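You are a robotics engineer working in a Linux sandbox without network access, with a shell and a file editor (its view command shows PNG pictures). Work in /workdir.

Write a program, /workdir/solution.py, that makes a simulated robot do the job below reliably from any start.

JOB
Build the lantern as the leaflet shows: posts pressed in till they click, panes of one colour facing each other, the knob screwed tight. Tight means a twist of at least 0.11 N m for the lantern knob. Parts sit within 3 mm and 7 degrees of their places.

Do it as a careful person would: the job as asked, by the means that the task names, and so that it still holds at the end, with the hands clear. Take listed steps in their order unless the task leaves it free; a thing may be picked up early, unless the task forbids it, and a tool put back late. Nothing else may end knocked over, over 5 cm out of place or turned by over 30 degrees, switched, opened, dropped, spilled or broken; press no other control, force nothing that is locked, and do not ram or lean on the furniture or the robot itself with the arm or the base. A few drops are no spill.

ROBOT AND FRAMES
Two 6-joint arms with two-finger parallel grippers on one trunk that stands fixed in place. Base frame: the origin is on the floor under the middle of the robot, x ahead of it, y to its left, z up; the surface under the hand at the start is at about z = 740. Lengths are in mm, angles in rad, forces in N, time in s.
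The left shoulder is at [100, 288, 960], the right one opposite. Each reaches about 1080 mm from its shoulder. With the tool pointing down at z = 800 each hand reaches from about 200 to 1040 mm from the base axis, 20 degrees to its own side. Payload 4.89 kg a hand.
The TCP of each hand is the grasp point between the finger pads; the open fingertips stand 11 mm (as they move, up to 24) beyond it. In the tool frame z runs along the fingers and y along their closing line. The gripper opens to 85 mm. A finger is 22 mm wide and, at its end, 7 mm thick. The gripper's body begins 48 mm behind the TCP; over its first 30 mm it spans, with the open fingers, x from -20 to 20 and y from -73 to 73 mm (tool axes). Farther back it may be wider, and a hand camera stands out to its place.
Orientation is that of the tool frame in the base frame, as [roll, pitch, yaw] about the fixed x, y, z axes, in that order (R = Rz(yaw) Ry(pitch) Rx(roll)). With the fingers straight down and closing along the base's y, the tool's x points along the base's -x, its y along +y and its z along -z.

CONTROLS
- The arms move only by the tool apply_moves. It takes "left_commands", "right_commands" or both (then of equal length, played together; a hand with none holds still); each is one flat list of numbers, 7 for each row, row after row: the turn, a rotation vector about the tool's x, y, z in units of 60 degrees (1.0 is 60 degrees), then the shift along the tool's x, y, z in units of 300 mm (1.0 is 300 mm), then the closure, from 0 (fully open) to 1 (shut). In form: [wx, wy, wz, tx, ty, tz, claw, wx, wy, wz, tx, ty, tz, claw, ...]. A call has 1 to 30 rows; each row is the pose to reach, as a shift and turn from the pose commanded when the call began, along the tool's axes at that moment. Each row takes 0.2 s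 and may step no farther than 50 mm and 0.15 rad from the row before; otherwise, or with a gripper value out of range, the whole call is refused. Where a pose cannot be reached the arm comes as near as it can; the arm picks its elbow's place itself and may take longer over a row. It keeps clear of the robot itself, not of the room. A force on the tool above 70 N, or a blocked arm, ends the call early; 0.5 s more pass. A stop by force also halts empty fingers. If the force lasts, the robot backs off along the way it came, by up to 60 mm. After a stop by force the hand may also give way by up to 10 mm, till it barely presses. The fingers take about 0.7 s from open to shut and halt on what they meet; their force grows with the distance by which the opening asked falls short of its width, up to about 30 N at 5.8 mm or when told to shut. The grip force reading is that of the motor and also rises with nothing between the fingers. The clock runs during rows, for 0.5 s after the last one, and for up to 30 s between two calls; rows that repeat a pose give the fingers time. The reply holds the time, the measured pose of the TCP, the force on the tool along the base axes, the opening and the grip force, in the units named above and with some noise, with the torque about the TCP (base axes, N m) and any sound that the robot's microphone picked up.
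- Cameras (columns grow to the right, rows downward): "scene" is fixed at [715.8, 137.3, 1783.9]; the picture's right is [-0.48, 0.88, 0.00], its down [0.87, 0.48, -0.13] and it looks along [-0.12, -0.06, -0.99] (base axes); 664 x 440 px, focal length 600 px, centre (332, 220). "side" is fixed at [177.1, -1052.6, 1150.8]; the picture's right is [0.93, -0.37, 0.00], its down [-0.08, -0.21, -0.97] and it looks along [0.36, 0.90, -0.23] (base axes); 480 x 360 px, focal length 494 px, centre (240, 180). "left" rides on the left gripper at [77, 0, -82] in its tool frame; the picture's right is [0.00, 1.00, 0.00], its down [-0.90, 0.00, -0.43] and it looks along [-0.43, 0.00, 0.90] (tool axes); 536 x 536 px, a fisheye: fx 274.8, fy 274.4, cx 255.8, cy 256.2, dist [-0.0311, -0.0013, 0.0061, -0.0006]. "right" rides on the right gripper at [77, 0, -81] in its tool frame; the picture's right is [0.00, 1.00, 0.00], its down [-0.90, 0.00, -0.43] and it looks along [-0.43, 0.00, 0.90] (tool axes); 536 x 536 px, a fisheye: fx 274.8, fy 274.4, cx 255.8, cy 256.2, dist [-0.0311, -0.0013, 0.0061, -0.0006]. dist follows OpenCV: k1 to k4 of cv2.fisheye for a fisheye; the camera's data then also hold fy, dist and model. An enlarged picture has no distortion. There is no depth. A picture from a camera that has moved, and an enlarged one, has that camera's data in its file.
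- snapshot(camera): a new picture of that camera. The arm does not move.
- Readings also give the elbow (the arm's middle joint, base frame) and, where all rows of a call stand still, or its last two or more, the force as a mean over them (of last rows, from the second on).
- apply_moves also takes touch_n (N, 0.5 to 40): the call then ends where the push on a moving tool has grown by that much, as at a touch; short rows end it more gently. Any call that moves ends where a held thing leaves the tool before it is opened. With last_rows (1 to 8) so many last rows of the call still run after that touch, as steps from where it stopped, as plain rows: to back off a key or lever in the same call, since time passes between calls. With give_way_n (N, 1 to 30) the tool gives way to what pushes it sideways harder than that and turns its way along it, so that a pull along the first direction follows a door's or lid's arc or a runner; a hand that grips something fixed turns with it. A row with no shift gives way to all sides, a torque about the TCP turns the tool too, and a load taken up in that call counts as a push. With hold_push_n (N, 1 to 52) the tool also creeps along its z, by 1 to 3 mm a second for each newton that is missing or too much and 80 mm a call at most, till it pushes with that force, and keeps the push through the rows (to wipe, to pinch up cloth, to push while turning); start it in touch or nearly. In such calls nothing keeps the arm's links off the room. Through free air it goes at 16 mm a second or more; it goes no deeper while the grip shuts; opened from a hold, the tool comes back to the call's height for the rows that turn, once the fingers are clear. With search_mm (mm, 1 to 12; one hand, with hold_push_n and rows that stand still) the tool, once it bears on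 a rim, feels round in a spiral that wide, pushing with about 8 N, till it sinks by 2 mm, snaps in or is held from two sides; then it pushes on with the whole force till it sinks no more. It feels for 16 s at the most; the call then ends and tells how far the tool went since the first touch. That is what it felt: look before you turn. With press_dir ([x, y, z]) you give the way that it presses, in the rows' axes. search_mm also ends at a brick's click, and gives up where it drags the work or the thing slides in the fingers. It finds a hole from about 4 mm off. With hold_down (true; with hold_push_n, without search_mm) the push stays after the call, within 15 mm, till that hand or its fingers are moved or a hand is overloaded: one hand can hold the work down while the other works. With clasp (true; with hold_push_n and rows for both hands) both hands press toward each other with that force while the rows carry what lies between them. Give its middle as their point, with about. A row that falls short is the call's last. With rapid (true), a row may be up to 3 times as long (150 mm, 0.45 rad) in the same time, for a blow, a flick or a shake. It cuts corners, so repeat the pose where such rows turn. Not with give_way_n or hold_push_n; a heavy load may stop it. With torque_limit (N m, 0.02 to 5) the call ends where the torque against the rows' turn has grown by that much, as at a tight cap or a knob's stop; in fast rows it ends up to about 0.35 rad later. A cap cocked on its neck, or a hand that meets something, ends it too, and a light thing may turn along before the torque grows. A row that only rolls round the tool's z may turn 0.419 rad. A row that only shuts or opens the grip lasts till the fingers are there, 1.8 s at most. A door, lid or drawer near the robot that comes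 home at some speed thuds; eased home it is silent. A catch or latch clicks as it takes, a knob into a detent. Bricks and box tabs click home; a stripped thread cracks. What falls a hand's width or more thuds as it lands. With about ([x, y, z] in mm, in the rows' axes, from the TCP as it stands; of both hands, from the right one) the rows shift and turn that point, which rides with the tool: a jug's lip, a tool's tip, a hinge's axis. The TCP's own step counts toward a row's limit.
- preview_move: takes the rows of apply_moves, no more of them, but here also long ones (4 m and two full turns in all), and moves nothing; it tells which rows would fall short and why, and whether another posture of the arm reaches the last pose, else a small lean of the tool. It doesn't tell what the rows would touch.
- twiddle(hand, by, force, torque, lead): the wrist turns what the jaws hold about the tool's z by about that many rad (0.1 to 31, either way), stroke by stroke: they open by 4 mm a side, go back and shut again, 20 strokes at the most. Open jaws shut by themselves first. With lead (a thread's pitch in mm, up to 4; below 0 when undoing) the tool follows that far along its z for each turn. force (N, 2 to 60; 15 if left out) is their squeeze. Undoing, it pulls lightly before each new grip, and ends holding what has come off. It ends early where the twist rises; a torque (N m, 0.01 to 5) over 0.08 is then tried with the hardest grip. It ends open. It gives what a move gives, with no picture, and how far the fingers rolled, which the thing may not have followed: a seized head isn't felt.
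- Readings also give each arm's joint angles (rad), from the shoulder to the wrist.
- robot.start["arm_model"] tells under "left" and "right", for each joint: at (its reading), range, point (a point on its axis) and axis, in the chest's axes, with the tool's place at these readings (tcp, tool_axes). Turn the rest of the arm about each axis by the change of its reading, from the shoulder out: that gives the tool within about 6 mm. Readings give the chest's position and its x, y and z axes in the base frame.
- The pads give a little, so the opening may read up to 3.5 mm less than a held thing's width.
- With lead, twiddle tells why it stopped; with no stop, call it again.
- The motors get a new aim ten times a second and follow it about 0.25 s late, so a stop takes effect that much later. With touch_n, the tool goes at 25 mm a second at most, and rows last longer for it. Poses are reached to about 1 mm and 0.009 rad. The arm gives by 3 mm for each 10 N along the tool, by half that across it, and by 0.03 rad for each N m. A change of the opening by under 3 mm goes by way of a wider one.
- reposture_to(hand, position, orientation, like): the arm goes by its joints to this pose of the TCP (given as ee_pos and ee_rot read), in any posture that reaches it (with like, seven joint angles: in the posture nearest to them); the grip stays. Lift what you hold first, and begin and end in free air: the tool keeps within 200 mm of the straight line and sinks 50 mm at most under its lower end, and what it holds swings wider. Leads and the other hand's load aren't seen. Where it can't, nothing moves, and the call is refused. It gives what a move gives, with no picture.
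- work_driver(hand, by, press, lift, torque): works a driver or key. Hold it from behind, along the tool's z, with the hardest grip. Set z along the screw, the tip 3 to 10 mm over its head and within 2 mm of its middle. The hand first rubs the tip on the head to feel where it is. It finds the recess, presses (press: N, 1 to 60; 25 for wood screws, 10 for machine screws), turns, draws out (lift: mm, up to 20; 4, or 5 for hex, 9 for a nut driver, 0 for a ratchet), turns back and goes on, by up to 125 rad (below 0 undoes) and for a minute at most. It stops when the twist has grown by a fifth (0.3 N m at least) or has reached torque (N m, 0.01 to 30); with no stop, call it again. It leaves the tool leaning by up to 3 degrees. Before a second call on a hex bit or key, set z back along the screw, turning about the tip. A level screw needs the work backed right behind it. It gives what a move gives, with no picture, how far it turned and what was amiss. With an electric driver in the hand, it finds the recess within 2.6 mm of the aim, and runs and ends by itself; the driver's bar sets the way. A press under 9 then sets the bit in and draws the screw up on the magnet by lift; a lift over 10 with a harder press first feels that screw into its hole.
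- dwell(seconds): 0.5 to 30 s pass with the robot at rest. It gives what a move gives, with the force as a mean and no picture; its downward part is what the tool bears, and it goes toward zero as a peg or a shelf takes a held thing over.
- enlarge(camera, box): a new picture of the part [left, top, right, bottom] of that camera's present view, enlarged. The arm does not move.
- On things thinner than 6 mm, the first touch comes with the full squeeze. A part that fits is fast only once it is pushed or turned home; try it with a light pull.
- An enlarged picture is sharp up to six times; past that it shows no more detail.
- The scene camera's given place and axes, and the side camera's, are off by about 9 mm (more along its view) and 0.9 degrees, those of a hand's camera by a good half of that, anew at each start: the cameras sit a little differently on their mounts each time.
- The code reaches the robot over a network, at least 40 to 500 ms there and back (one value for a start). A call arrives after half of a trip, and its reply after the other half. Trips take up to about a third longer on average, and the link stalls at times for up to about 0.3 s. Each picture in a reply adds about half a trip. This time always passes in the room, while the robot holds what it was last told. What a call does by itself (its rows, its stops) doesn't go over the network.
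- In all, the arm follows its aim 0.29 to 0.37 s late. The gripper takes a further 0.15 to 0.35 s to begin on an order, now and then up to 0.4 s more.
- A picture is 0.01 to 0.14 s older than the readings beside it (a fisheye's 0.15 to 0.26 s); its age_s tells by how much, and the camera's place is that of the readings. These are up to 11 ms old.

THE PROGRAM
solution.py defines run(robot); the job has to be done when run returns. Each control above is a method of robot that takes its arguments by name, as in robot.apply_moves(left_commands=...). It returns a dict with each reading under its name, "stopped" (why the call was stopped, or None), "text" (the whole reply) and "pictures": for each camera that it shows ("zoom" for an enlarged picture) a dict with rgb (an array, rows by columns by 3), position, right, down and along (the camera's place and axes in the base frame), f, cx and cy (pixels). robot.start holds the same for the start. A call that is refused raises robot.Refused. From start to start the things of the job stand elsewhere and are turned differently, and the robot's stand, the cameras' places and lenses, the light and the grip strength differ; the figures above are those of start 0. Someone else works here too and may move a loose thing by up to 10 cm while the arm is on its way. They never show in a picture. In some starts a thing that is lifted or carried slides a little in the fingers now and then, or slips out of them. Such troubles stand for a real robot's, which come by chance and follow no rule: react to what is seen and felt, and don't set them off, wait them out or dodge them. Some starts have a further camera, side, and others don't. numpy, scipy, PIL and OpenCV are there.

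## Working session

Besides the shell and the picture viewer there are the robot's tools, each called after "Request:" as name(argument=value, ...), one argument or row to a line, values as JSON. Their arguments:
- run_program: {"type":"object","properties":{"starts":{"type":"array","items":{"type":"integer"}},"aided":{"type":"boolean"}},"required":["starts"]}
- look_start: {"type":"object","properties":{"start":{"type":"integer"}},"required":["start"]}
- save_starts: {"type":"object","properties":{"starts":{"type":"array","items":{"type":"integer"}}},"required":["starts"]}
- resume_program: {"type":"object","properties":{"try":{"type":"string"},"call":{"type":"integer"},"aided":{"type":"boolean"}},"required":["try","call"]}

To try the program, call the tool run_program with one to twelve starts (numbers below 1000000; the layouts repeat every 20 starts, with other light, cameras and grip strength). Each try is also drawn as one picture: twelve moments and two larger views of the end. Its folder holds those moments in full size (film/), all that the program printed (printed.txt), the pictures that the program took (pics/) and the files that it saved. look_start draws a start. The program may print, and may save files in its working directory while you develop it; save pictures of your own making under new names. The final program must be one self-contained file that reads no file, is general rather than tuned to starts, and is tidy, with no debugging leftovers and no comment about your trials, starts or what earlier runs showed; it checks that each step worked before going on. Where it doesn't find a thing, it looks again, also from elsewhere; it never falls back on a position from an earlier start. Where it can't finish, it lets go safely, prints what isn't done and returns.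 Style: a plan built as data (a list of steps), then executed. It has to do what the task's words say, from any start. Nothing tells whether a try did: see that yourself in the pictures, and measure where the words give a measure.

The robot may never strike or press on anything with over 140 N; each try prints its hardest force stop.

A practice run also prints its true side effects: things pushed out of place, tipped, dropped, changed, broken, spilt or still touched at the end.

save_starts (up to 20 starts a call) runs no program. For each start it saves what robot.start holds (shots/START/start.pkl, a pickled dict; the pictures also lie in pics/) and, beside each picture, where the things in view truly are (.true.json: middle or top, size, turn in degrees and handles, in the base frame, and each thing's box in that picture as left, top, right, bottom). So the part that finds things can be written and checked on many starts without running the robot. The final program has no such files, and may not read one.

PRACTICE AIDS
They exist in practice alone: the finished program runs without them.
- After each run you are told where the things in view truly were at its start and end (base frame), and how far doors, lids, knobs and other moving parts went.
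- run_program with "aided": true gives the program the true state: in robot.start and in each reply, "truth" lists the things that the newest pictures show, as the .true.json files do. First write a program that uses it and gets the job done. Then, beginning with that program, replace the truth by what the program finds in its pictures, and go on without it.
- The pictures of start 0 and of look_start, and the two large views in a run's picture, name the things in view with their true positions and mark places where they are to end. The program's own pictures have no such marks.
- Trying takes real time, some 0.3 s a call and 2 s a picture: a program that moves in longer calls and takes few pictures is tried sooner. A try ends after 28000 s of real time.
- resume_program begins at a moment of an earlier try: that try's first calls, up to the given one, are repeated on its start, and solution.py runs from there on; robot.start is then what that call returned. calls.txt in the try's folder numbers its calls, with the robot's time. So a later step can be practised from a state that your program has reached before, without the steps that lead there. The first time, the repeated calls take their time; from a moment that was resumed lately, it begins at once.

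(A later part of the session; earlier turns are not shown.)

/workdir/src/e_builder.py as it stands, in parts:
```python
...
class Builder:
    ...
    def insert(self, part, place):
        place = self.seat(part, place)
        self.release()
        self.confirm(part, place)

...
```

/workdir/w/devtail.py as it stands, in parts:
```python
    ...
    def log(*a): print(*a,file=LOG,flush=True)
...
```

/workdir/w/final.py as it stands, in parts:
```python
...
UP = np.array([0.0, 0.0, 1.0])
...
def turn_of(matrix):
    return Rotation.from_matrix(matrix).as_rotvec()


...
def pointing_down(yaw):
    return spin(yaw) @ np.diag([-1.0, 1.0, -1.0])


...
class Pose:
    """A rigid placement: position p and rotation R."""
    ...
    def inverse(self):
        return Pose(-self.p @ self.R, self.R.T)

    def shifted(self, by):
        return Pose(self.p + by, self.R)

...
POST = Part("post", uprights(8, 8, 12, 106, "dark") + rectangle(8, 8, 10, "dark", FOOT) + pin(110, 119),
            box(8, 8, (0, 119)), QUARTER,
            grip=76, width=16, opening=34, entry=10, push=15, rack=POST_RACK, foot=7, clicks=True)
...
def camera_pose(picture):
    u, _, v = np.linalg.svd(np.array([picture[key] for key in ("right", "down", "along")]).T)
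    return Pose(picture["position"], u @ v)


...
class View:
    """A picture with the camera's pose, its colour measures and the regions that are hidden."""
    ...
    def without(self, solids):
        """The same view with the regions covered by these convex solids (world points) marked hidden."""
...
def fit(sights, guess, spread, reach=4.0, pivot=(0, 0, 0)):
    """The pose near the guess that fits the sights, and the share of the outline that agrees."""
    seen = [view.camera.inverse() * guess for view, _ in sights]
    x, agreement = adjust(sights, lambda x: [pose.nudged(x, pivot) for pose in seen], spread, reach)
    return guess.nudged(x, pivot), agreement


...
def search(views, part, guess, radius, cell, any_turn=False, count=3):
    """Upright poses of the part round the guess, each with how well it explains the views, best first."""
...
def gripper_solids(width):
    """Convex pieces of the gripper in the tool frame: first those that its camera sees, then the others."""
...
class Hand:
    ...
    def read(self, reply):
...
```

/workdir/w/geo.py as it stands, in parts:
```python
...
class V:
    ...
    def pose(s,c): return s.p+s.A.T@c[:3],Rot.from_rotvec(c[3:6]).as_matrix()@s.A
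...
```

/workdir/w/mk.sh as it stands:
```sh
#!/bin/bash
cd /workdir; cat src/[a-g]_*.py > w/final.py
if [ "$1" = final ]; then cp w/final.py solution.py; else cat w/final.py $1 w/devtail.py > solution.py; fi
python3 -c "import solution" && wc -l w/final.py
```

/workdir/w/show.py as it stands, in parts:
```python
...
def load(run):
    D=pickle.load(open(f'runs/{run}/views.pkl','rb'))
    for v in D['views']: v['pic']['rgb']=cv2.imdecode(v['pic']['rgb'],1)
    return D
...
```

View /workdir/w/a.png

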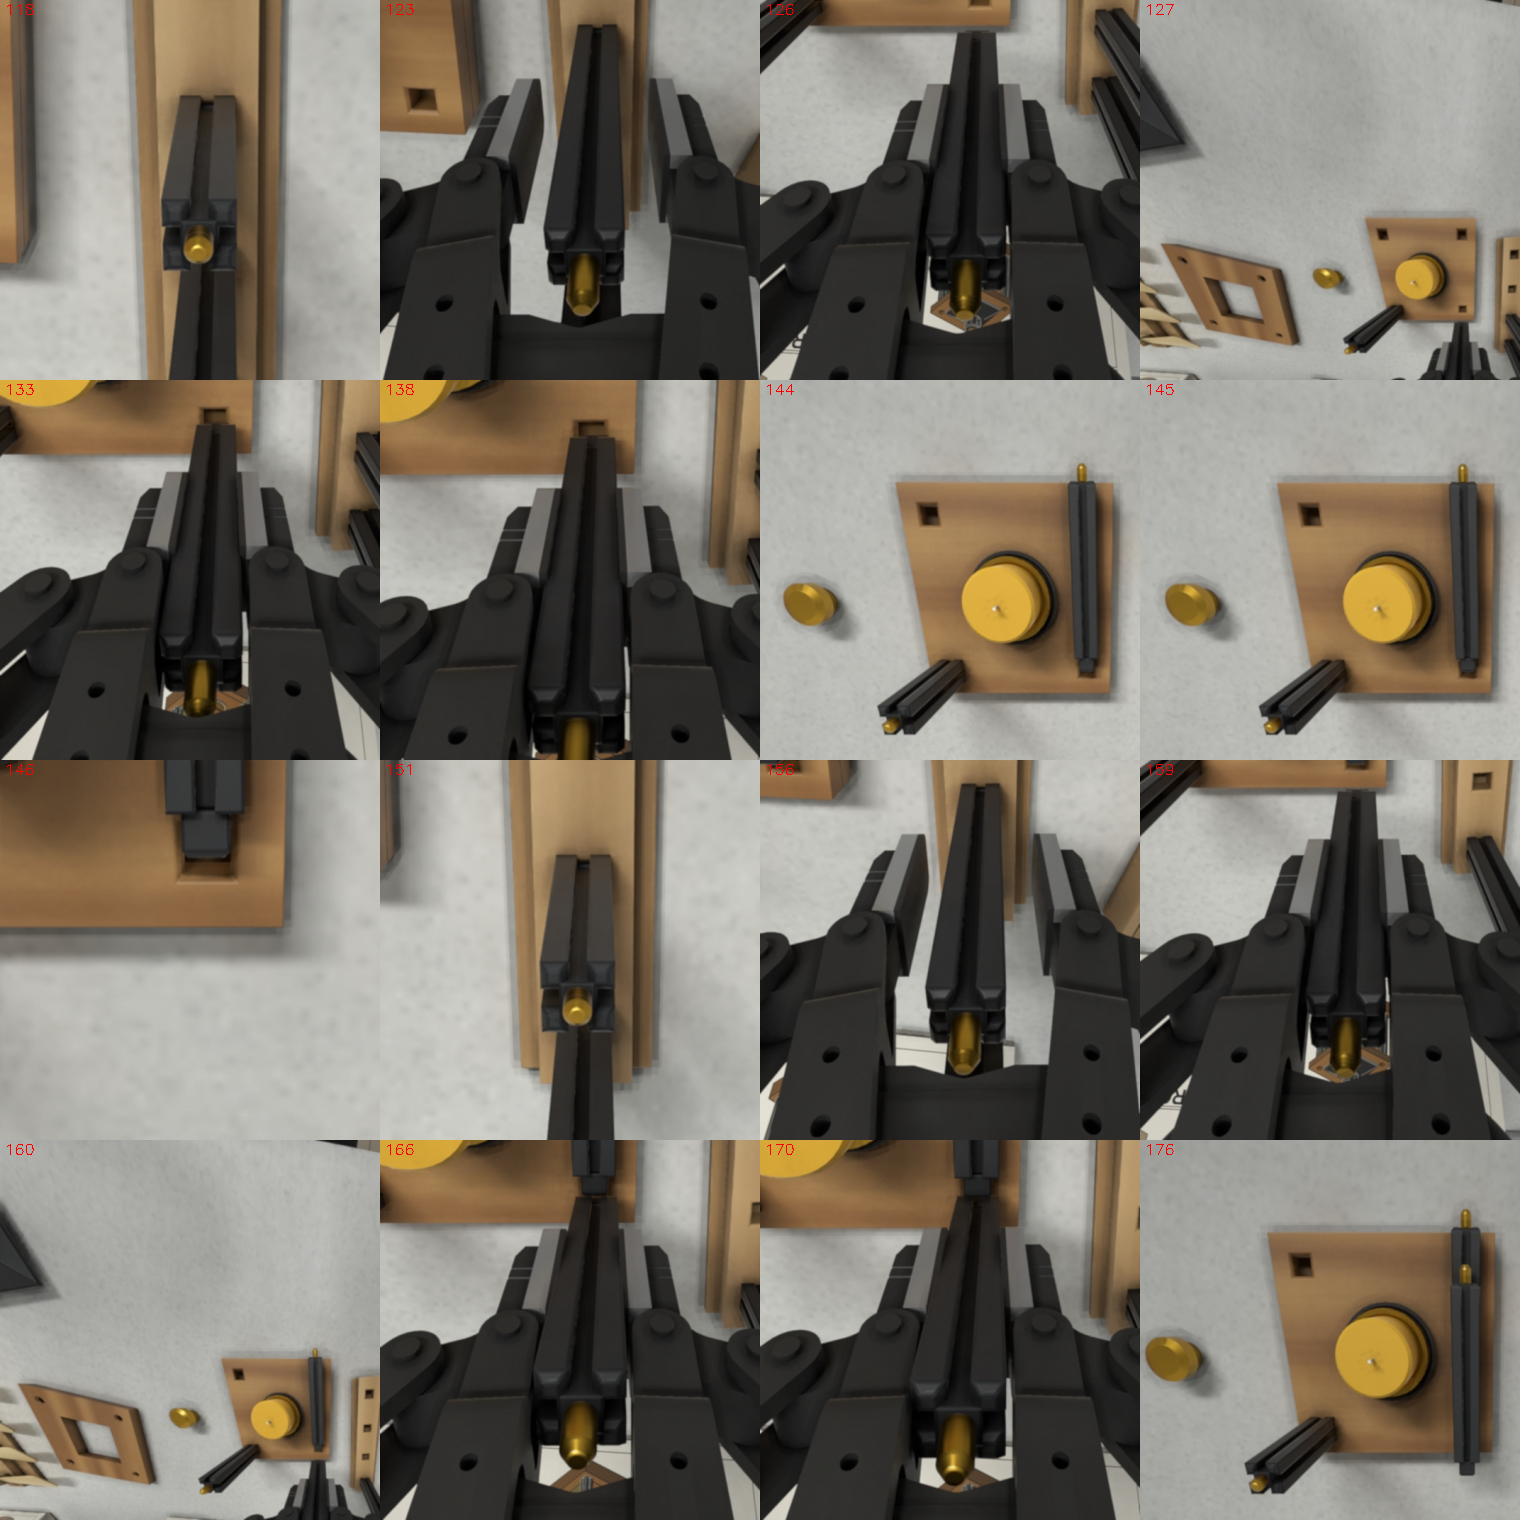

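```bash
cd /workdir; cat > w/m_short.py <<'E'

_mp=make_plan
def make_plan(builder):
    return _mp(builder)[:11]
E
w/mk.sh w/m_short.py; python3 - <<'E'
import glob,re
n=0; bad=[]
for f in sorted(glob.glob('runs/0[123]*/log.txt')):
    r=int(f.split('/')[1][:3])
    if r not in (13,14,15,16,20,21,31): continue
    s=open(f).read()
    for m in re.finditer(r'^press in the \w+ post \(.*?(?=^(?:press|slide|take) )',s,re.S|re.M):
        b=m.group(0); n+=1
        if 'snap' not in b or 'wiggled' in b or 'lowered False' in b: bad.append((f,b.split('\n')[0],'snap' in b,b.count('wiggled'),b.count('lowered False')))
print(n); print(*bad,sep='\n')
E
```

```text
1554 w/final.py
132
('runs/015_start42/log.txt', 'press in the fourth post (#174 t=331.2)', False, 0, 0)
('runs/016_start40/log.txt', 'press in the third post (#117 t=202.4)', True, 1, 0)
('runs/016_start43/log.txt', 'press in the third post (#118 t=259.2)', True, 1, 0)
('runs/020_start62/log.txt', 'press in the second post (#122 t=208.7)', True, 2, 0)
```

Request:
run_program(
  starts=[99],
  aided=true,
)

```text
start 99: the program ran to its end; ended at 269 s after 153 calls; force stops 0; side effects: none; picture: runs/033_start99/film.png
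truly, at the start (base frame, mm): lantern base middle [481.0, 7.0, 755.0], turned -85.0 degrees; candle dish middle [647.0, 22.0, 748.0], turned 136.0 degrees; beeswax candle middle [343.0, 112.0, 769.0], turned -14.0 degrees; orange pane middle [448.0, 286.0, 794.0], turned -98.0 degrees; orange pane middle [539.0, 273.0, 794.0], turned -98.0 degrees; green pane middle [493.0, 280.0, 794.0], turned -98.0 degrees; green pane middle [584.0, 267.0, 794.0], turned -98.0 degrees; lantern frame middle [551.0, -286.0, 746.0], turned 171.0 degrees; lantern hood middle [342.0, -301.0, 769.0], turned 12.0 degrees; lantern post middle [443.0, 122.0, 806.0], turned -80.0 degrees; lantern post middle [489.0, 129.0, 806.0], turned -80.0 degrees; lantern post middle [534.0, 137.0, 806.0], turned -80.0 degrees; lantern post middle [579.0, 145.0, 806.0], turned -80.0 degrees; lantern knob middle [499.0, -133.0, 754.0], turned -120.0 degrees; lantern leaflet middle [806.0, -25.0, 873.0], turned -90.0 degrees; post holder middle [511.0, 133.0, 748.0], turned 10.0 degrees
truly, at the end (base frame, mm): lantern base middle [481.0, 8.0, 755.0], turned -84.0 degrees; candle dish middle [480.0, 8.0, 774.0], turned 122.0 degrees; beeswax candle middle [480.0, 7.0, 799.0], turned -28.0 degrees; orange pane middle [448.0, 286.0, 794.0], turned -98.0 degrees; orange pane middle [539.0, 273.0, 794.0], turned -98.0 degrees; green pane middle [493.0, 280.0, 794.0], turned -98.0 degrees; green pane middle [584.0, 267.0, 794.0], turned -98.0 degrees; lantern frame middle [551.0, -286.0, 746.0], turned 171.0 degrees; lantern hood middle [342.0, -301.0, 769.0], turned 12.0 degrees; lantern post middle [533.0, -35.0, 816.0], turned -84.0 degrees; lantern post middle [524.0, 60.0, 816.0], turned -84.0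 degrees; lantern post middle [438.0, -45.0, 816.0], turned -85.0 degrees; lantern post middle [428.0, 51.0, 816.0], turned -84.0 degrees; lantern knob middle [499.0, -133.0, 754.0], turned -120.0 degrees; carousel vane middle [484.0, -423.0, 763.0], turned 90.0 degrees; carousel vane middle [436.0, -423.0, 763.0], turned 90.0 degrees
The lantern is built.
```

```bash
cd /workdir; sed -n '76,122p' runs/032_start99/calls.txt | awk '{printf "%s:%s:%s ", $1,$2,substr($4,1,3)}'; echo; cat runs/032_start99/pics/126_zoom.json; echo; sed -n '/^press in the first/,/^take/p' runs/033_start99/log.txt | cut -c1-200; sed -n '/^press in the second/,/^press in the third/p' runs/020_start62/log.txt | cut -c1-200; grep -n "calib" runs/033_start99/log.txt
```

```text
76:141.3:app 77:141.3:enl 78:142.9:app 79:148.1:app 80:150.2:app 81:150.2:enl 82:150.3:enl 83:151.9:app 84:157.8:app 85:157.9:enl 86:158.2:enl 87:159.2:app 88:161.7:app 89:163.6:app 90:164.9:app 91:168.6:app 92:168.7:enl 93:168.8:enl 94:171.6:app 95:175.1:app 96:175.2:enl 97:175.3:enl 98:176.7:app 99:181.6:app 100:183.7:app 101:183.8:enl 102:185.2:app 103:190.5:app 104:190.5:enl 105:190.9:enl 106:191.9:app 107:194.4:app 108:195.9:app 109:197.2:app 110:197.3:enl 111:203.4:app 112:204.3:app 113:205.6:app 114:205.7:enl 115:211.9:app 116:212.8:app 117:214.9:app 118:218.6:app 119:218.7:enl 120:218.8:enl 121:218.9:enl 122:220.3:app 
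{"position": [447.8, 52.2, 976.2], "right": [-0.1032, 0.9946, 0.0017], "down": [0.8966, 0.0923, 0.4333], "along": [0.4308, 0.0463, -0.9013], "f": 577.9, "cx": 326.0, "cy": 61.7, "age_s": 0.195}
press in the first post (#79 t=141.3)
  look right v28 q0.78 [444.4 122.2 747.0 y9.7] true(-1.4 -0.2 +0.0 y+0.3 t0)
  took v29 q0.90 [444.5 122.2 747.0 y9.7] w 15.9 hold [-1.55 -0.00 76.3 r[0. 0. 0.]]
  hold v30 q0.85 [-0.59 0.41 76.9 r[-0.1  0.7  0. ]] true(-0.6 -0.5 +0.7 y+0.4 t0)
  lantern v31 q0.93 [481.8 7.8 740.0 y5.5] moved 0.4 true(-0.8 -0.8 +0.0 y+0.5 t0) 
      #92 166.3 apply_moves [533.4, -35.4, 832.1] F [-0.7, 0.2, 0.5] w 15.9 ['heard: snap', 'touch']
  lowered True [ 0.6  0.2 -0.8] true(-1.2 -0.5 +0.0 y+0.5 t0)
  lantern v32 q0.91 [481.8 8.0 740.0 y5.6] moved 0.2 true(-0.8 -1.0 +0.0 y+0.4 t0) 
  confirm v33 q0.96 [0.2 0.2] true(-1.3 -0.9 +0.0 y+0.4 t0)
press in the second post (#96 t=171.3)
  look left v34 q0.71 [487.8 129.7 747.0 y9.7] true(+0.2 -0.7 +0.0 y+0.3 t0)
  took v35 q0.86 [488.2 129.6 747.0 y9.7] w 15.9 hold [-0.13 0.00 76.5 r[0. 0. 0.]]
  hold v36 q0.83 [2.42 0.19 77.8 r[-0.   1.8  0. ]] true(+2.8 -0.5 +1.1 y+0.1 t0)
  lantern v37 q0.86 [480.7 7.9 740.0 y5.7] moved 1.1 true(+0.3 -0.9 +0.0 y+0.3 t0) 
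      #110 198.9 apply_moves [524.0, 60.4, 831.5] F [-5.1, 0.5, 12.8] w 15.9 ['heard: snap']
  lowered True [ 0.3  0.  -2.3] true(+0.3 -0.4 +0.0 y+0.3 t0)
  lantern v38 q0.82 [480.9 8.3 740.0 y5.8] moved 0.5 true(+0.1 -0.3 +0.0 y+0.2 t0) 
  confirm v39 q0.84 [-0.2 -0.2] true(+0.2 -0.9 +0.0 y+0.2 t0)
press in the third post (#114 t=204.3)
  look left v40 q0.77 [533.2 137.5 747.0 y9.7] true(+0.8 -0.5 +0.0 y+0.3 t0)
  took v41 q0.91 [533.8 137.6 747.0 y9.7] w 16.0 hold [0.19 0.00 75.3 r[0. 0. 0.]]
  hold v42 q0.73 [-0.34 -0.08 78.3 r[ 0.  -0.3 -0. ]] true(-0.5 -0.2 +3.1 y+0.1 t0)
  lantern v43 q0.82 [480.9 7.1 740.0 y5.4] moved 1.2 true(+0.1 +0.9 +0.0 y+0.6 t0) 
      #127 228.9 apply_moves [438.0, -44.5, 831.2] F [1.0, 1.6, 13.7] w 16.0 ['heard: snap']
  lowered True [ 0.6  0.7 -3.1] true(+0.4 +0.2 +0.0 y-0.4 t0)
  lantern v44 q0.71 [480.3 7.6 740.0 y5.4] moved 0.8 true(+0.7 +0.4 +0.0 y+0.6 t0) 
  confirm v45 q0.84 [0.3 0.4] true(+1.0 -0.3 +0.0 y-0.4 t0)
press in the fourth post (#131 t=234.3)
  look left v46 q0.77 [578.3 146.4 747.0 y9.7] true(+0.7 -0.4 +0.0 y-0.7 t0)
  took v47 q0.91 [578.4 146.2 747.0 y9.7] w 15.8 hold [-0.19 0.00 74.5 r[0. 0. 0.]]
  hold v48 q0.72 [-0.99 -0.08 78.3 r[ 0.1 -0.5 -0. ]] true(-0.6 +0.4 +3.3 y+0.3 t0)
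  lantern v49 q0.83 [480.7 8.3 740.0 y5.8] moved 0.8 true(+0.3 -0.3 +0.0 y+0.2 t0) 
      #146 259.4 apply_moves [428.2, 50.7, 830.4] F [-1.2, 0.2, 13.1] w 15.8 ['heard: snap']
  lowered True [ 0.5 -0.3 -3.9] true(-0.1 -0.3 +0.0 y+0.2 t0)
  lantern v50 q0.76 [480.6 7.9 740.0 y5.7] moved 0.4 true(+0.4 +0.1 +0.0 y+0.3 t0) 
  confirm v51 q0.71 [-0.   0.1] true(-0.1 +0.1 +0.0 y+0.3 t0)
take the hands away (#151 t=264.8)
press in the second post (#122 t=208.7)
  look left v39 q0.75 [710.7 158.6 747.0 y-6.0] 
  took v40 q0.90 [711.0 158.7 747.0 y-6.0] w 16.2 hold [-0.29 0.00 76.7 r[0. 0. 0.]]
  hold v41 q0.79 [2.26 0.02 77.2 r[ 0.   1.7 -0. ]] 
  lantern v42 q0.88 [670.0 34.2 740.0 y9.4] moved 0.4  
      #135 233.2 apply_moves [710.9, 90.5, 842.5] F [-0.6, 0.4, 1.1] w 16.2 ['touch']
  hold v43 q0.93 [0.84 0.19 77.0 r[-0.   0.9  0. ]] 
      wiggled to [710.9  90.5 842.4]
      #139 242.2 apply_moves [710.9, 90.1, 842.3] F [0.9, 0.4, 1.3] w 16.2 ['touch']
  hold v44 q0.96 [0.94 0.24 76.9 r[-0.1  1.   0. ]] 
      #142 249.7 apply_moves [709.3, 89.3, 832.6] F [-2.0, -2.6, 7.8] w 16.2 ['heard: snap']
      wiggled to [709.3  89.3 832.6]
  lowered True [ 0.7  0.3 -0.3] 
  lantern v45 q0.88 [670.1 34.1 740.0 y9.2] moved 0.1  
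  confirm v46 q0.93 [0.  0.1] 
press in the third post (#146 t=255.1)
4:  calib right [-2.36 -0.44 -1.75] [-0.46 -0.26 -0.29] q0.91 [481.5 8.0 740.0 y5.5] true(-0.5 -1.0 +0.0 y-0.5 t0)
6:  calib left [ 5.53  2.96 -4.3 ] [-0.02  0.19  0.19] q0.84 [480.5 7.5 740.0 y5.5] true(+0.5 -0.5 +0.0 y-0.5 t0)
```

```bash
cd /workdir; cat > w/t40.py <<'E'
import glob,re,collections,numpy as np
D=collections.defaultdict(list)
for f in sorted(glob.glob('runs/0[123]*/log.txt')):
    r=int(f.split('/')[1][:3])
    if r not in (13,14,15,16,19,20,21,31,33): continue
    s=open(f).read()
    for m in re.finditer(r'^press in the (\w+) post \(.*?(?=^(?:press|slide|take) )',s,re.S|re.M):
        b=m.group(0)
        h=re.search(r'  hold v(\d+) q(\S+) \[(\S+) (\S+) (\S+) r\[(.*?)\]\]',b); t=re.search(r'took.*hold \[(\S+) (\S+) (\S+) ',b)
        if not h: continue
        F=re.search(r'F \[(.*?)\].*snap',b)
        rr=[float(x) for x in h.group(6).split()]
        D[m.group(1)].append((f.split('/')[1],h.group(1),re.search(r'look (\w+)',b).group(1),float(h.group(3))-float(t.group(1)),float(h.group(5))-float(t.group(3)),rr[1],F and F.group(1),b.count('wiggled')))
for k,v in D.items():
    a=np.array([x[3:6] for x in v]); print(k,len(v),a.mean(0).round(2),a.std(0).round(2))
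    for x in v:
        if abs(x[5])>0.8 or x[7] or x[4]>4.5: print('   ',x[:3],np.round(x[3:6],1),x[6:])
E
python3 w/t40.py
```

```text
first 46 [0.79 1.83 0.56] [0.62 4.94 0.41]
    ('015_start42', '36', 'left') [1.8 0.7 1.2] ('-1.4, 1.9, 4.7', 0)
    ('019_start42', '32', 'left') [1.8 1.5 1.2] ('-2.7, 1.7, 12.2', 0)
    ('019_start51', '29', 'left') [1.6 1.3 1.1] ('-1.7, 0.1, 9.6', 0)
    ('019_start59', '29', 'right') [1.2 0.1 0.9] ('0.3, 0.3, 0.7', 0)
    ('020_start62', '35', 'left') [2.6 0.7 1.8] ('-0.1, -0.9, -4.8', 0)
    ('020_start63', '31', 'left') [-0.4  5.5 -0.4] ('0.5, 1.6, 2.8', 0)
    ('020_start64', '30', 'right') [1.3 0.6 0.9] ('-0.5, -0.3, 0.6', 0)
    ('020_start67', '30', 'left') [ 1.8 33.9  0.8] ('3.4, 0.2, 8.4', 0)
    ('031_start89', '31', 'left') [-0.3  5.3 -0.1] ('-0.1, -0.4, 3.0', 0)
    ('031_start90', '30', 'right') [1.2 0.1 0.9] ('0.5, -0.1, 1.6', 0)
    ('031_start92', '33', 'right') [1.5 0.9 1.1] ('-0.5, 1.1, -0.6', 0)
second 46 [0.64 1.76 0.49] [1.05 3.95 0.69]
    ('015_start42', '42', 'left') [2.  0.5 1.4] ('-1.0, 0.7, 7.6', 0)
    ('016_start40', '35', 'left') [-3.  27.3 -1.6] ('2.0, 0.5, 3.2', 0)
    ('016_start47', '37', 'left') [2.1 0.4 1.4] ('0.5, -0.3, -0.4', 0)
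    ('016_start57', '35', 'right') [1.5 1.3 1.1] ('-0.3, 0.1, 6.6', 0)
    ('016_start58', '35', 'right') [1.2 0.9 0.9] ('-1.6, -0.7, 5.8', 0)
    ('019_start59', '35', 'left') [2.8 0.8 1.9] ('0.0, 0.8, 0.3', 0)
    ('020_start62', '41', 'left') [2.6 0.5 1.7] ('-2.0, -2.6, 7.8', 2)
    ('020_start71', '36', 'left') [1.9 2.2 1.3] ('-0.8, -0.1, 0.9', 0)
    ('031_start95', '36', 'left') [1.3 0.4 1. ] ('-3.1, 1.2, 12.4', 0)
    ('033_start99', '36', 'left') [2.6 1.3 1.8] ('-5.1, 0.5, 12.8', 0)
third 46 [0.56 0.99 0.43] [0.57 0.94 0.39]
    ('016_start40', '41', 'left') [-1.2  3.5 -0.7] ('0.7, 3.1, 8.7', 1)
    ('016_start43', '42', 'left') [0.8 0.7 0.6] ('-4.7, 2.9, 9.8', 1)
    ('016_start47', '43', 'left') [1.3 0.8 1. ] ('-3.2, 2.3, 7.4', 0)
    ('016_start57', '41', 'right') [1.3 0.7 0.9] ('-4.3, 0.1, 8.1', 0)
    ('019_start42', '44', 'left') [1.2 0.1 0.9] ('0.6, -0.5, -1.0', 0)
    ('019_start48', '41', 'left') [1.3 0.4 0.9] ('0.0, 0.1, 1.3', 0)
    ('020_start62', '49', 'left') [1.2 0.7 0.9] ('-2.2, 1.5, 12.7', 0)
    ('031_start90', '42', 'right') [1.2 0.4 0.9] ('0.2, 0.4, 0.2', 0)
    ('031_start93', '43', 'right') [1.4 1.7 1. ] ('-1.0, 0.6, 0.4', 0)
fourth 45 [0.46 0.96 0.36] [0.62 0.99 0.43]
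    ('016_start47', '49', 'left') [1.2 0.1 0.9] ('-0.5, -0.4, 1.4', 0)
    ('016_start52', '50', 'left') [-1.5  4.  -1. ] ('-1.3, -1.5, 2.7', 0)
    ('019_start44', '56', 'right') [1.6 0.8 1.1] ('-0.7, -0.8, 1.3', 0)
    ('019_start50', '47', 'left') [1.4 0.3 1. ] ('-1.8, 1.1, 1.1', 0)
    ('019_start59', '47', 'left') [0.6 0.1 0.5] ('-3.6, 3.4, 8.3', 1)
    ('020_start69', '50', 'left') [1.3 0.7 0.9] ('-0.3, 0.3, 0.0', 0)
```

```bash
cd /workdir; python3 - <<'E'
import glob,re,collections,numpy as np
rows=[]
for f in sorted(glob.glob('runs/0*/log.txt')):
    s=open(f).read()
    for m in re.finditer(r'^press in the (\w+) post \(.*?(?=^(?:press|slide|take) )',s,re.S|re.M):
        b=m.group(0)
        if '!!' in b: continue
        h=re.search(r'  hold v(\d+) q(\S+) \[(\S+) (\S+) (\S+) r\[(.*?)\]\] true\((\S+) (\S+) (\S+) y(\S+) t(\S+)\)',b); t=re.search(r'took.*hold \[(\S+) (\S+) (\S+) ',b)
        if not h or not t: continue
        rr=[float(x) for x in h.group(6).split()]
        rows.append((f.split('/')[1],m.group(1),float(h.group(3))-float(t.group(1)),float(h.group(5))-float(t.group(3)),rr[1],*[float(h.group(k)) for k in (7,8,9,11)]))
print(len(rows)); print(collections.Counter(r[-1] for r in rows))
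a=np.array([r[2:] for r in rows]); ok=(np.abs(a[:,3:6]).max(1)<8)
print(ok.sum()); print(a[ok].mean(0).round(2),a[ok].std(0).round(2)); print(np.corrcoef(a[ok,:6].T).round(2))
for r in rows:
    if r[-1]>0 or r[3]>4: print(r[:2],np.round(r[2:],1))
E
python3 - <<'E'
import pickle
D=pickle.load(open('/workdir/runs/033_start99/views.pkl','rb'))
print([t for t in D['views'][36]['truth'] if 'post' in t['name']][:2])
E
```

```text
207
Counter({0.0: 188, 1.0: 18, 2.0: 1})
207
[0.74 1.19 0.55 0.48 0.14 0.72 0.1 ] [0.76 2.56 0.5  0.95 0.55 1.07 0.31]
[[ 1.   -0.39  1.    0.72  0.11 -0.45]
 [-0.39  1.   -0.37 -0.33  0.07  0.36]
 [ 1.   -0.37  1.    0.72  0.1  -0.46]
 [ 0.72 -0.33  0.72  1.   -0.   -0.38]
 [ 0.11  0.07  0.1  -0.    1.   -0.04]
 [-0.45  0.36 -0.46 -0.38 -0.04  1.  ]]
('016_start40', 'second') [-3.  27.3 -1.6 -3.2  0.2  2.1  2. ]
('016_start45', 'fourth') [ 0.9  0.3  0.7  1.7 -0.3 -0.3  1. ]
('019_start42', 'third') [ 1.2  0.1  0.9  0.2 -0.1 -0.   1. ]
('019_start48', 'third') [ 1.3  0.4  0.9  1.3 -0.6 -0.   1. ]
('019_start50', 'first') [ 0.7  1.2  0.5  1.4 -0.1  1.   1. ]
('019_start53', 'first') [ 0.   2.4  0.  -1.3  0.2  1.7  1. ]
('019_start53', 'third') [ 0.6  0.5  0.4 -0.9  0.1  0.1  1. ]
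('019_start54', 'first') [ 0.9  1.3  0.7  0.3 -0.2  1.2  1. ]
('019_start59', 'fourth') [ 0.6  0.1  0.5  0.5  1.  -0.5  1. ]
('024_start0', 'second') [-1.2  6.3 -0.7 -1.   0.2  6.9  0. ]
('025_start0', 'second') [-0.3  5.1 -0.2 -1.   0.   4.9  0. ]
('025_start1', 'first') [ 1.   0.3  0.7  1.1 -0.2 -0.1  1. ]
('025_start2', 'fourth') [0.6 0.3 0.5 0.7 0.6 0.2 1. ]
('025_start7', 'second') [0.9 0.4 0.7 1.3 0.2 0.7 1. ]
('026_start0', 'first') [1.  0.3 0.7 0.6 0.5 0.6 1. ]
('026_start2', 'second') [ 1.3  0.5  0.9  1.3 -0.4  0.7  1. ]
('026_start4', 'second') [ 1.  15.9  0.7  0.9  1.2 -1.   0. ]
('028_start4', 'first') [ 0.8 15.5  0.5 -0.2  0.3  0.5  0. ]
('028_start6', 'third') [ 0.6  0.2  0.5 -0.5  0.7  0.4  1. ]
('028_start9', 'fourth') [ 0.5  0.4  0.4  1.1 -0.7  0.5  1. ]
('029_start0', 'first') [-0.5  6.9 -0.3 -1.2  0.4  7.1  0. ]
('029_start11', 'first') [1.  0.4 0.7 0.8 0.1 0.7 1. ]
('029_start11', 'third') [1.  0.3 0.7 0.8 0.4 0.1 1. ]
('029_start17', 'first') [0.7 0.6 0.5 0.5 0.  0.2 1. ]
[{'name': 'lantern post', 'centre': [533.0, -36.0, 816.0], 'size': [16.0, 16.0, 119.0], 'yaw': -84.0, 'tilt': 0, 'foot_top_z': [756.0, 875.0]}, {'name': 'lantern post', 'centre': [525.0, 60.0, 877.0], 'size': [16.0, 16.0, 119.0], 'yaw': -84.0, 'tilt': 0, 'foot_top_z': [817.0, 936.0]}]
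```

```bash
cd /workdir; cat > w/t41.py <<'E'
import sys,glob,pickle,cv2,numpy as np,os
sys.path.insert(0,'w')
rows=[]
for f in sorted(glob.glob('runs/0*/views.pkl')):
    r=int(f.split('/')[1][:3])
    if r<16: continue
    try: V=pickle.load(open(f,'rb'))['views']
    except Exception as e: print(f,e); continue
    for i,v in enumerate(V):
        if v['load']=='post' and v['tag']=='measure_hold' and V[i-1]['tag']=='take':
            rows.append(dict(run=f.split('/')[1],i=i,v=v,take=V[i-1],nxt=V[i+1] if i+1<len(V) else None))
print(len(rows),sum(bool(r['v']['truth']) for r in rows))
pickle.dump(rows,open('w/postholds.pkl','wb'))
rows=[]
for f in sorted(glob.glob('runs/0*/views.pkl')):
    r=int(f.split('/')[1][:3])
    if r not in (16,19,20,21,31): continue
    V=pickle.load(open(f,'rb'))['views']
    rows+=[dict(run=f.split('/')[1],i=i,v=v) for i,v in enumerate(V) if v['tag']=='confirm']
print(len(rows)); pickle.dump(rows,open('w/confirms.pkl','wb'))
E
python3 w/t41.py; ls -la w/*.pkl; df -h . | tail -1
```

```text
317 221
552
-rw-r--r-- 1 agent agent       373 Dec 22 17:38 w/cal0.pkl
-rw-r--r-- 1 agent agent 182666058 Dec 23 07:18 w/confirms.pkl
-rw-r--r-- 1 agent agent  72830276 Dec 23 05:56 w/hood.pkl
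-rw-r--r-- 1 agent agent 335532516 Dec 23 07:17 w/postholds.pkl
-rw-r--r-- 1 agent agent      7634 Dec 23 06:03 w/t16_0.pkl
-rw-r--r-- 1 agent agent      7861 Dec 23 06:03 w/t16_1.pkl
/dev/vda        252G   16G   67G  19% /
```

```bash
cd /workdir; cat > w/t42.py <<'E'
import sys,pickle,cv2,numpy as np
sys.path.insert(0,'w')
from final import *
from multiprocessing import Pool
rows=pickle.load(open('w/postholds.pkl','rb'))
def mk(v):
    pic=dict(v['pic']); pic['rgb']=cv2.imdecode(pic['rgb'],1); tool=Pose(*v['tool'])
    return View(pic,Pose(*v['camera']),v['white']).without([tool(s) for s in gripper_solids(v['width'])[0]]),tool
VAR={'cur':[.4,.25,5,.003,.012,.004],'p.004':[.4,.25,5,.003,.004,.004],'p.001':[.4,.25,5,.003,.001,.004],'p0':[.4,.25,5,.003,0,.004],'p0x.1':[.1,.25,5,.003,0,.004],'p0x0':[0,.25,5,.003,0,.004]}
def one(r):
    v=r['v']
    if not v['truth']: return None
    view,tool=mk(v); pose=tool*Pose(*v['hold'])
    c=[t for t in v['truth'] if t['name'].endswith('post')]; t=min(c,key=lambda t:np.linalg.norm(t['centre']-pose(POST.middle)))
    b=[t for t in v['truth'] if t['name'].endswith('base')][0]
    true=np.array([*t['centre'][:2],t['foot_top_z'][0]])
    out={'took':(tool.R.T@(true-pose.p),0,0)}
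    for k,sp in VAR.items():
        found=[]
        for slide in range(0,65,4):
            g=pose.shifted(-slide*UP); s,q=fit([(view,POST.edges)],g,sp,3,g.inverse()(tool.p)); found.append((q-.003*slide,s))
        q,s=max(found,key=lambda x:x[0]); out[k]=(tool.R.T@(true-s.p),q,turn_of((tool.inverse()*s).R@pointing_down(0))[1])
    return r['run'],r['i'],t['tilt'],out,tool.R.T@(np.array(b['centre'])-v['base'][0])
if __name__=='__main__':
    R=[x for x in Pool(2).map(one,rows) if x]; pickle.dump(R,open('w/t42.pkl','wb'))
    for k in ['took',*VAR]:
        ok=[r for r in R if np.abs(r[3]['took'][0]).max()<5]
        E=np.array([r[3][k][0] for r in ok]); Eb=E-np.array([r[4] for r in ok])
        print(k,len(ok),E.mean(0).round(2),E.std(0).round(2),np.abs(E).max(0).round(1),'| rel base',Eb.mean(0)[:2].round(2),Eb.std(0)[:2].round(2),'q',np.mean([r[3][k][1] for r in ok]).round(2))
    for r in R:
        if np.abs(r[3]['took'][0]).max()>=2.5: print(r[:3],*[f'{k}:{x[0].round(1)} q{x[1]:.2f} p{np.degrees(x[2]):.1f}' for k,x in r[3].items() if k in('took','cur','p0')])
E
time python3 w/t42.py
```

```text
took 218 [0.2  0.01 0.2 ] [0.66 0.42 0.6 ] [2.1 1.6 3.1] | rel base [ 0.09 -0.08] [0.6  0.65] q 0.0
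cur 218 [-0.57  0.07 -0.75] [0.93 0.5  1.15] [2.7 1.6 7.1] | rel base [-0.68 -0.02] [0.89 0.51] q 0.88
p.004 218 [ 0.15  0.08 -0.43] [0.73 0.51 0.96] [2.  1.5 6.3] | rel base [ 0.04 -0.01] [0.68 0.52] q 0.86
p.001 218 [ 0.31  0.08 -0.43] [0.64 0.52 0.9 ] [2.  1.5 6.3] | rel base [ 0.19 -0.01] [0.6  0.52] q 0.85
p0 218 [ 0.3   0.08 -0.43] [0.64 0.52 0.9 ] [2.  1.5 6.3] | rel base [ 0.19 -0.01] [0.6  0.52] q 0.85
p0x.1 218 [ 0.21  0.08 -0.34] [0.66 0.52 0.87] [2.1 1.5 6.1] | rel base [ 0.09 -0.01] [0.6  0.52] q 0.85
p0x0 218 [ 0.2   0.08 -0.34] [0.66 0.52 0.87] [2.1 1.5 6.1] | rel base [ 0.09 -0.01] [0.6  0.52] q 0.84
('016_start40', 35, 2) took:[ 0.3  0.5 25.2] q0.00 p0.0 cur:[ 3.3 -0.1 -2.1] q0.81 p-1.6 p0:[ 0.3 -0.  25.5] q0.72 p-0.0
('024_start4', 35, 0) took:[ 0.8 -0.4  3.1] q0.00 p0.0 cur:[-0.6 -0.   0. ] q0.97 p1.0 p0:[0.8 0.  0.4] q0.92 p0.0
('025_start1', 29, 0) took:[-0.4  0.8  3.1] q0.00 p0.0 cur:[-1.3  0.5 -0.3] q0.92 p0.7 p0:[-0.1  0.4 -0.1] q0.89 p-0.0
('026_start4', 23, 0) took:[-0.3  0.3 16.9] q0.00 p0.0 cur:[-1.3  0.8  1. ] q0.79 p0.7 p0:[-0.1  0.8  1.1] q0.75 p0.0
('028_start4', 30, 0) took:[ 0.9  0.2 15.1] q0.00 p0.0 cur:[ 0.1  0.3 -0.5] q0.82 p0.5 p0:[ 0.8  0.3 -0.2] q0.78 p-0.0
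('029_start4', 47, 0) took:[1.1 0.2 2.7] q0.00 p0.0 cur:[-0.5  0.5 -0.8] q0.97 p1.1 p0:[ 1.   0.5 -0.3] q0.92 p0.0
real	2m17.405s
user	4m23.194s
sys	0m3.466s
```

```bash
cd /workdir; cat > w/t43.py <<'E'
import sys,pickle,cv2,json,numpy as np
sys.path.insert(0,'w')
from final import *
V=pickle.load(open('runs/033_start99/views.pkl','rb'))['views']
v=V[36]; cp=camera_pose(v['pic']); corr=cp.inverse()*Pose(*v['camera']); mount=Pose(*v['tool']).inverse()*cp
def view(n):
    pic=json.load(open(f'runs/032_start99/pics/{n:03d}_zoom.json')); pic['rgb']=cv2.imread(f'runs/032_start99/pics/{n:03d}_zoom.png')[...,::-1]
    c=camera_pose(pic); tool=c*mount.inverse()
    return View(pic,c*corr,v['white']),tool
if __name__=='__main__':
  for n in (126,133,138,159,166,170):
    vw,tool=view(n); vw=vw.without([tool(s) for s in gripper_solids(16)[0]]); pose=tool*Pose(*v['hold'])
    for ps in (.003,.012,.05):
        found=[]
        for slide in range(-12,30,4):
            g=pose.shifted(-slide*UP); s,q=fit([(vw,POST.edges)],g,[.4,.25,5,.003,ps,.004],3,g.inverse()(tool.p)); found.append((q-.003*abs(slide),s))
        q,s=max(found,key=lambda x:x[0]); h=tool.inverse()*s
        print(n,ps,'tool',tool.p.round(1),'q%.2f'%q,h.p.round(1),np.degrees(turn_of(h.R@pointing_down(0))).round(1),'foot',s.p.round(1))
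E
python3 w/t43.py
```

```text
126 0.003 tool [524.8  60.6 894.6] q0.90 [-0.5 -0.1 78. ] [ 0.1 -0.1 -0. ] foot [525.6  60.6 816.5]
126 0.012 tool [524.8  60.6 894.6] q0.89 [-0.5 -0.1 77.9] [ 0.1 -0.2 -0. ] foot [525.7  60.6 816.7]
126 0.05 tool [524.8  60.6 894.6] q0.89 [-0.6 -0.1 77.9] [ 0.1 -0.2 -0. ] foot [525.7  60.6 816.7]
133 0.003 tool [524.5  61.3 842.6] q0.94 [-0.2  0.2 76. ] [-0.1 -0.   0. ] foot [527.2  62.1 766.6]
133 0.012 tool [524.5  61.3 842.6] q0.87 [-0.3  0.2 73.6] [-0.1 -0.1  0. ] foot [527.2  62.  769. ]
133 0.05 tool [524.5  61.3 842.6] q0.87 [-0.4  0.2 73.8] [-0.1 -0.1  0. ] foot [527.3  62.1 768.8]
138 0.003 tool [525.1  61.6 836.4] q0.94 [-0.2  0.1 73.6] [-0. -0.  0.] foot [527.9  62.  762.9]
138 0.012 tool [525.1  61.6 836.4] q0.94 [-0.3  0.1 73.8] [-0.  -0.1  0. ] foot [528.   62.  762.7]
138 0.05 tool [525.1  61.6 836.4] q0.94 [-0.4  0.1 74. ] [-0.  -0.2  0. ] foot [528.1  62.  762.5]
159 0.003 tool [522.7  61.9 892.9] q0.81 [-0.4 -0.1 76.6] [ 0.1 -0.  -0. ] foot [523.   62.1 816.4]
159 0.012 tool [522.7  61.9 892.9] q0.90 [ 0.8  0.  76.8] [ 0.   0.7 -0. ] foot [521.8  62.  816.1]
159 0.05 tool [522.7  61.9 892.9] q0.90 [ 0.8  0.1 76.9] [ 0.   0.8 -0. ] foot [521.8  62.1 816. ]
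166 0.003 tool [522.9  61.4 840.3] q0.50 [-0.2 -0.  58. ] [-0. -0.  0.] foot [522.6  61.2 782.3]
166 0.012 tool [522.9  61.4 840.3] q0.51 [-0.4 -0.  58.3] [-0.  -0.2  0. ] foot [522.9  61.2 782. ]
166 0.05 tool [522.9  61.4 840.3] q0.82 [-8.9  0.2 76.5] [-0.1 -6.6  0. ] foot [531.2  62.2 763.8]
170 0.003 tool [522.4  60.5 835.2] q0.41 [-0.1  0.1 73.6] [-0.  0.  0.] foot [522.4  60.4 761.6]
170 0.012 tool [522.4  60.5 835.2] q0.44 [-1.7  0.1 77.3] [-0.1 -1.   0. ] foot [523.9  60.5 758. ]
170 0.05 tool [522.4  60.5 835.2] q0.49 [-4.4  0.3 65.4] [-0.1 -3.7  0. ] foot [526.6  61.  769.8]
```

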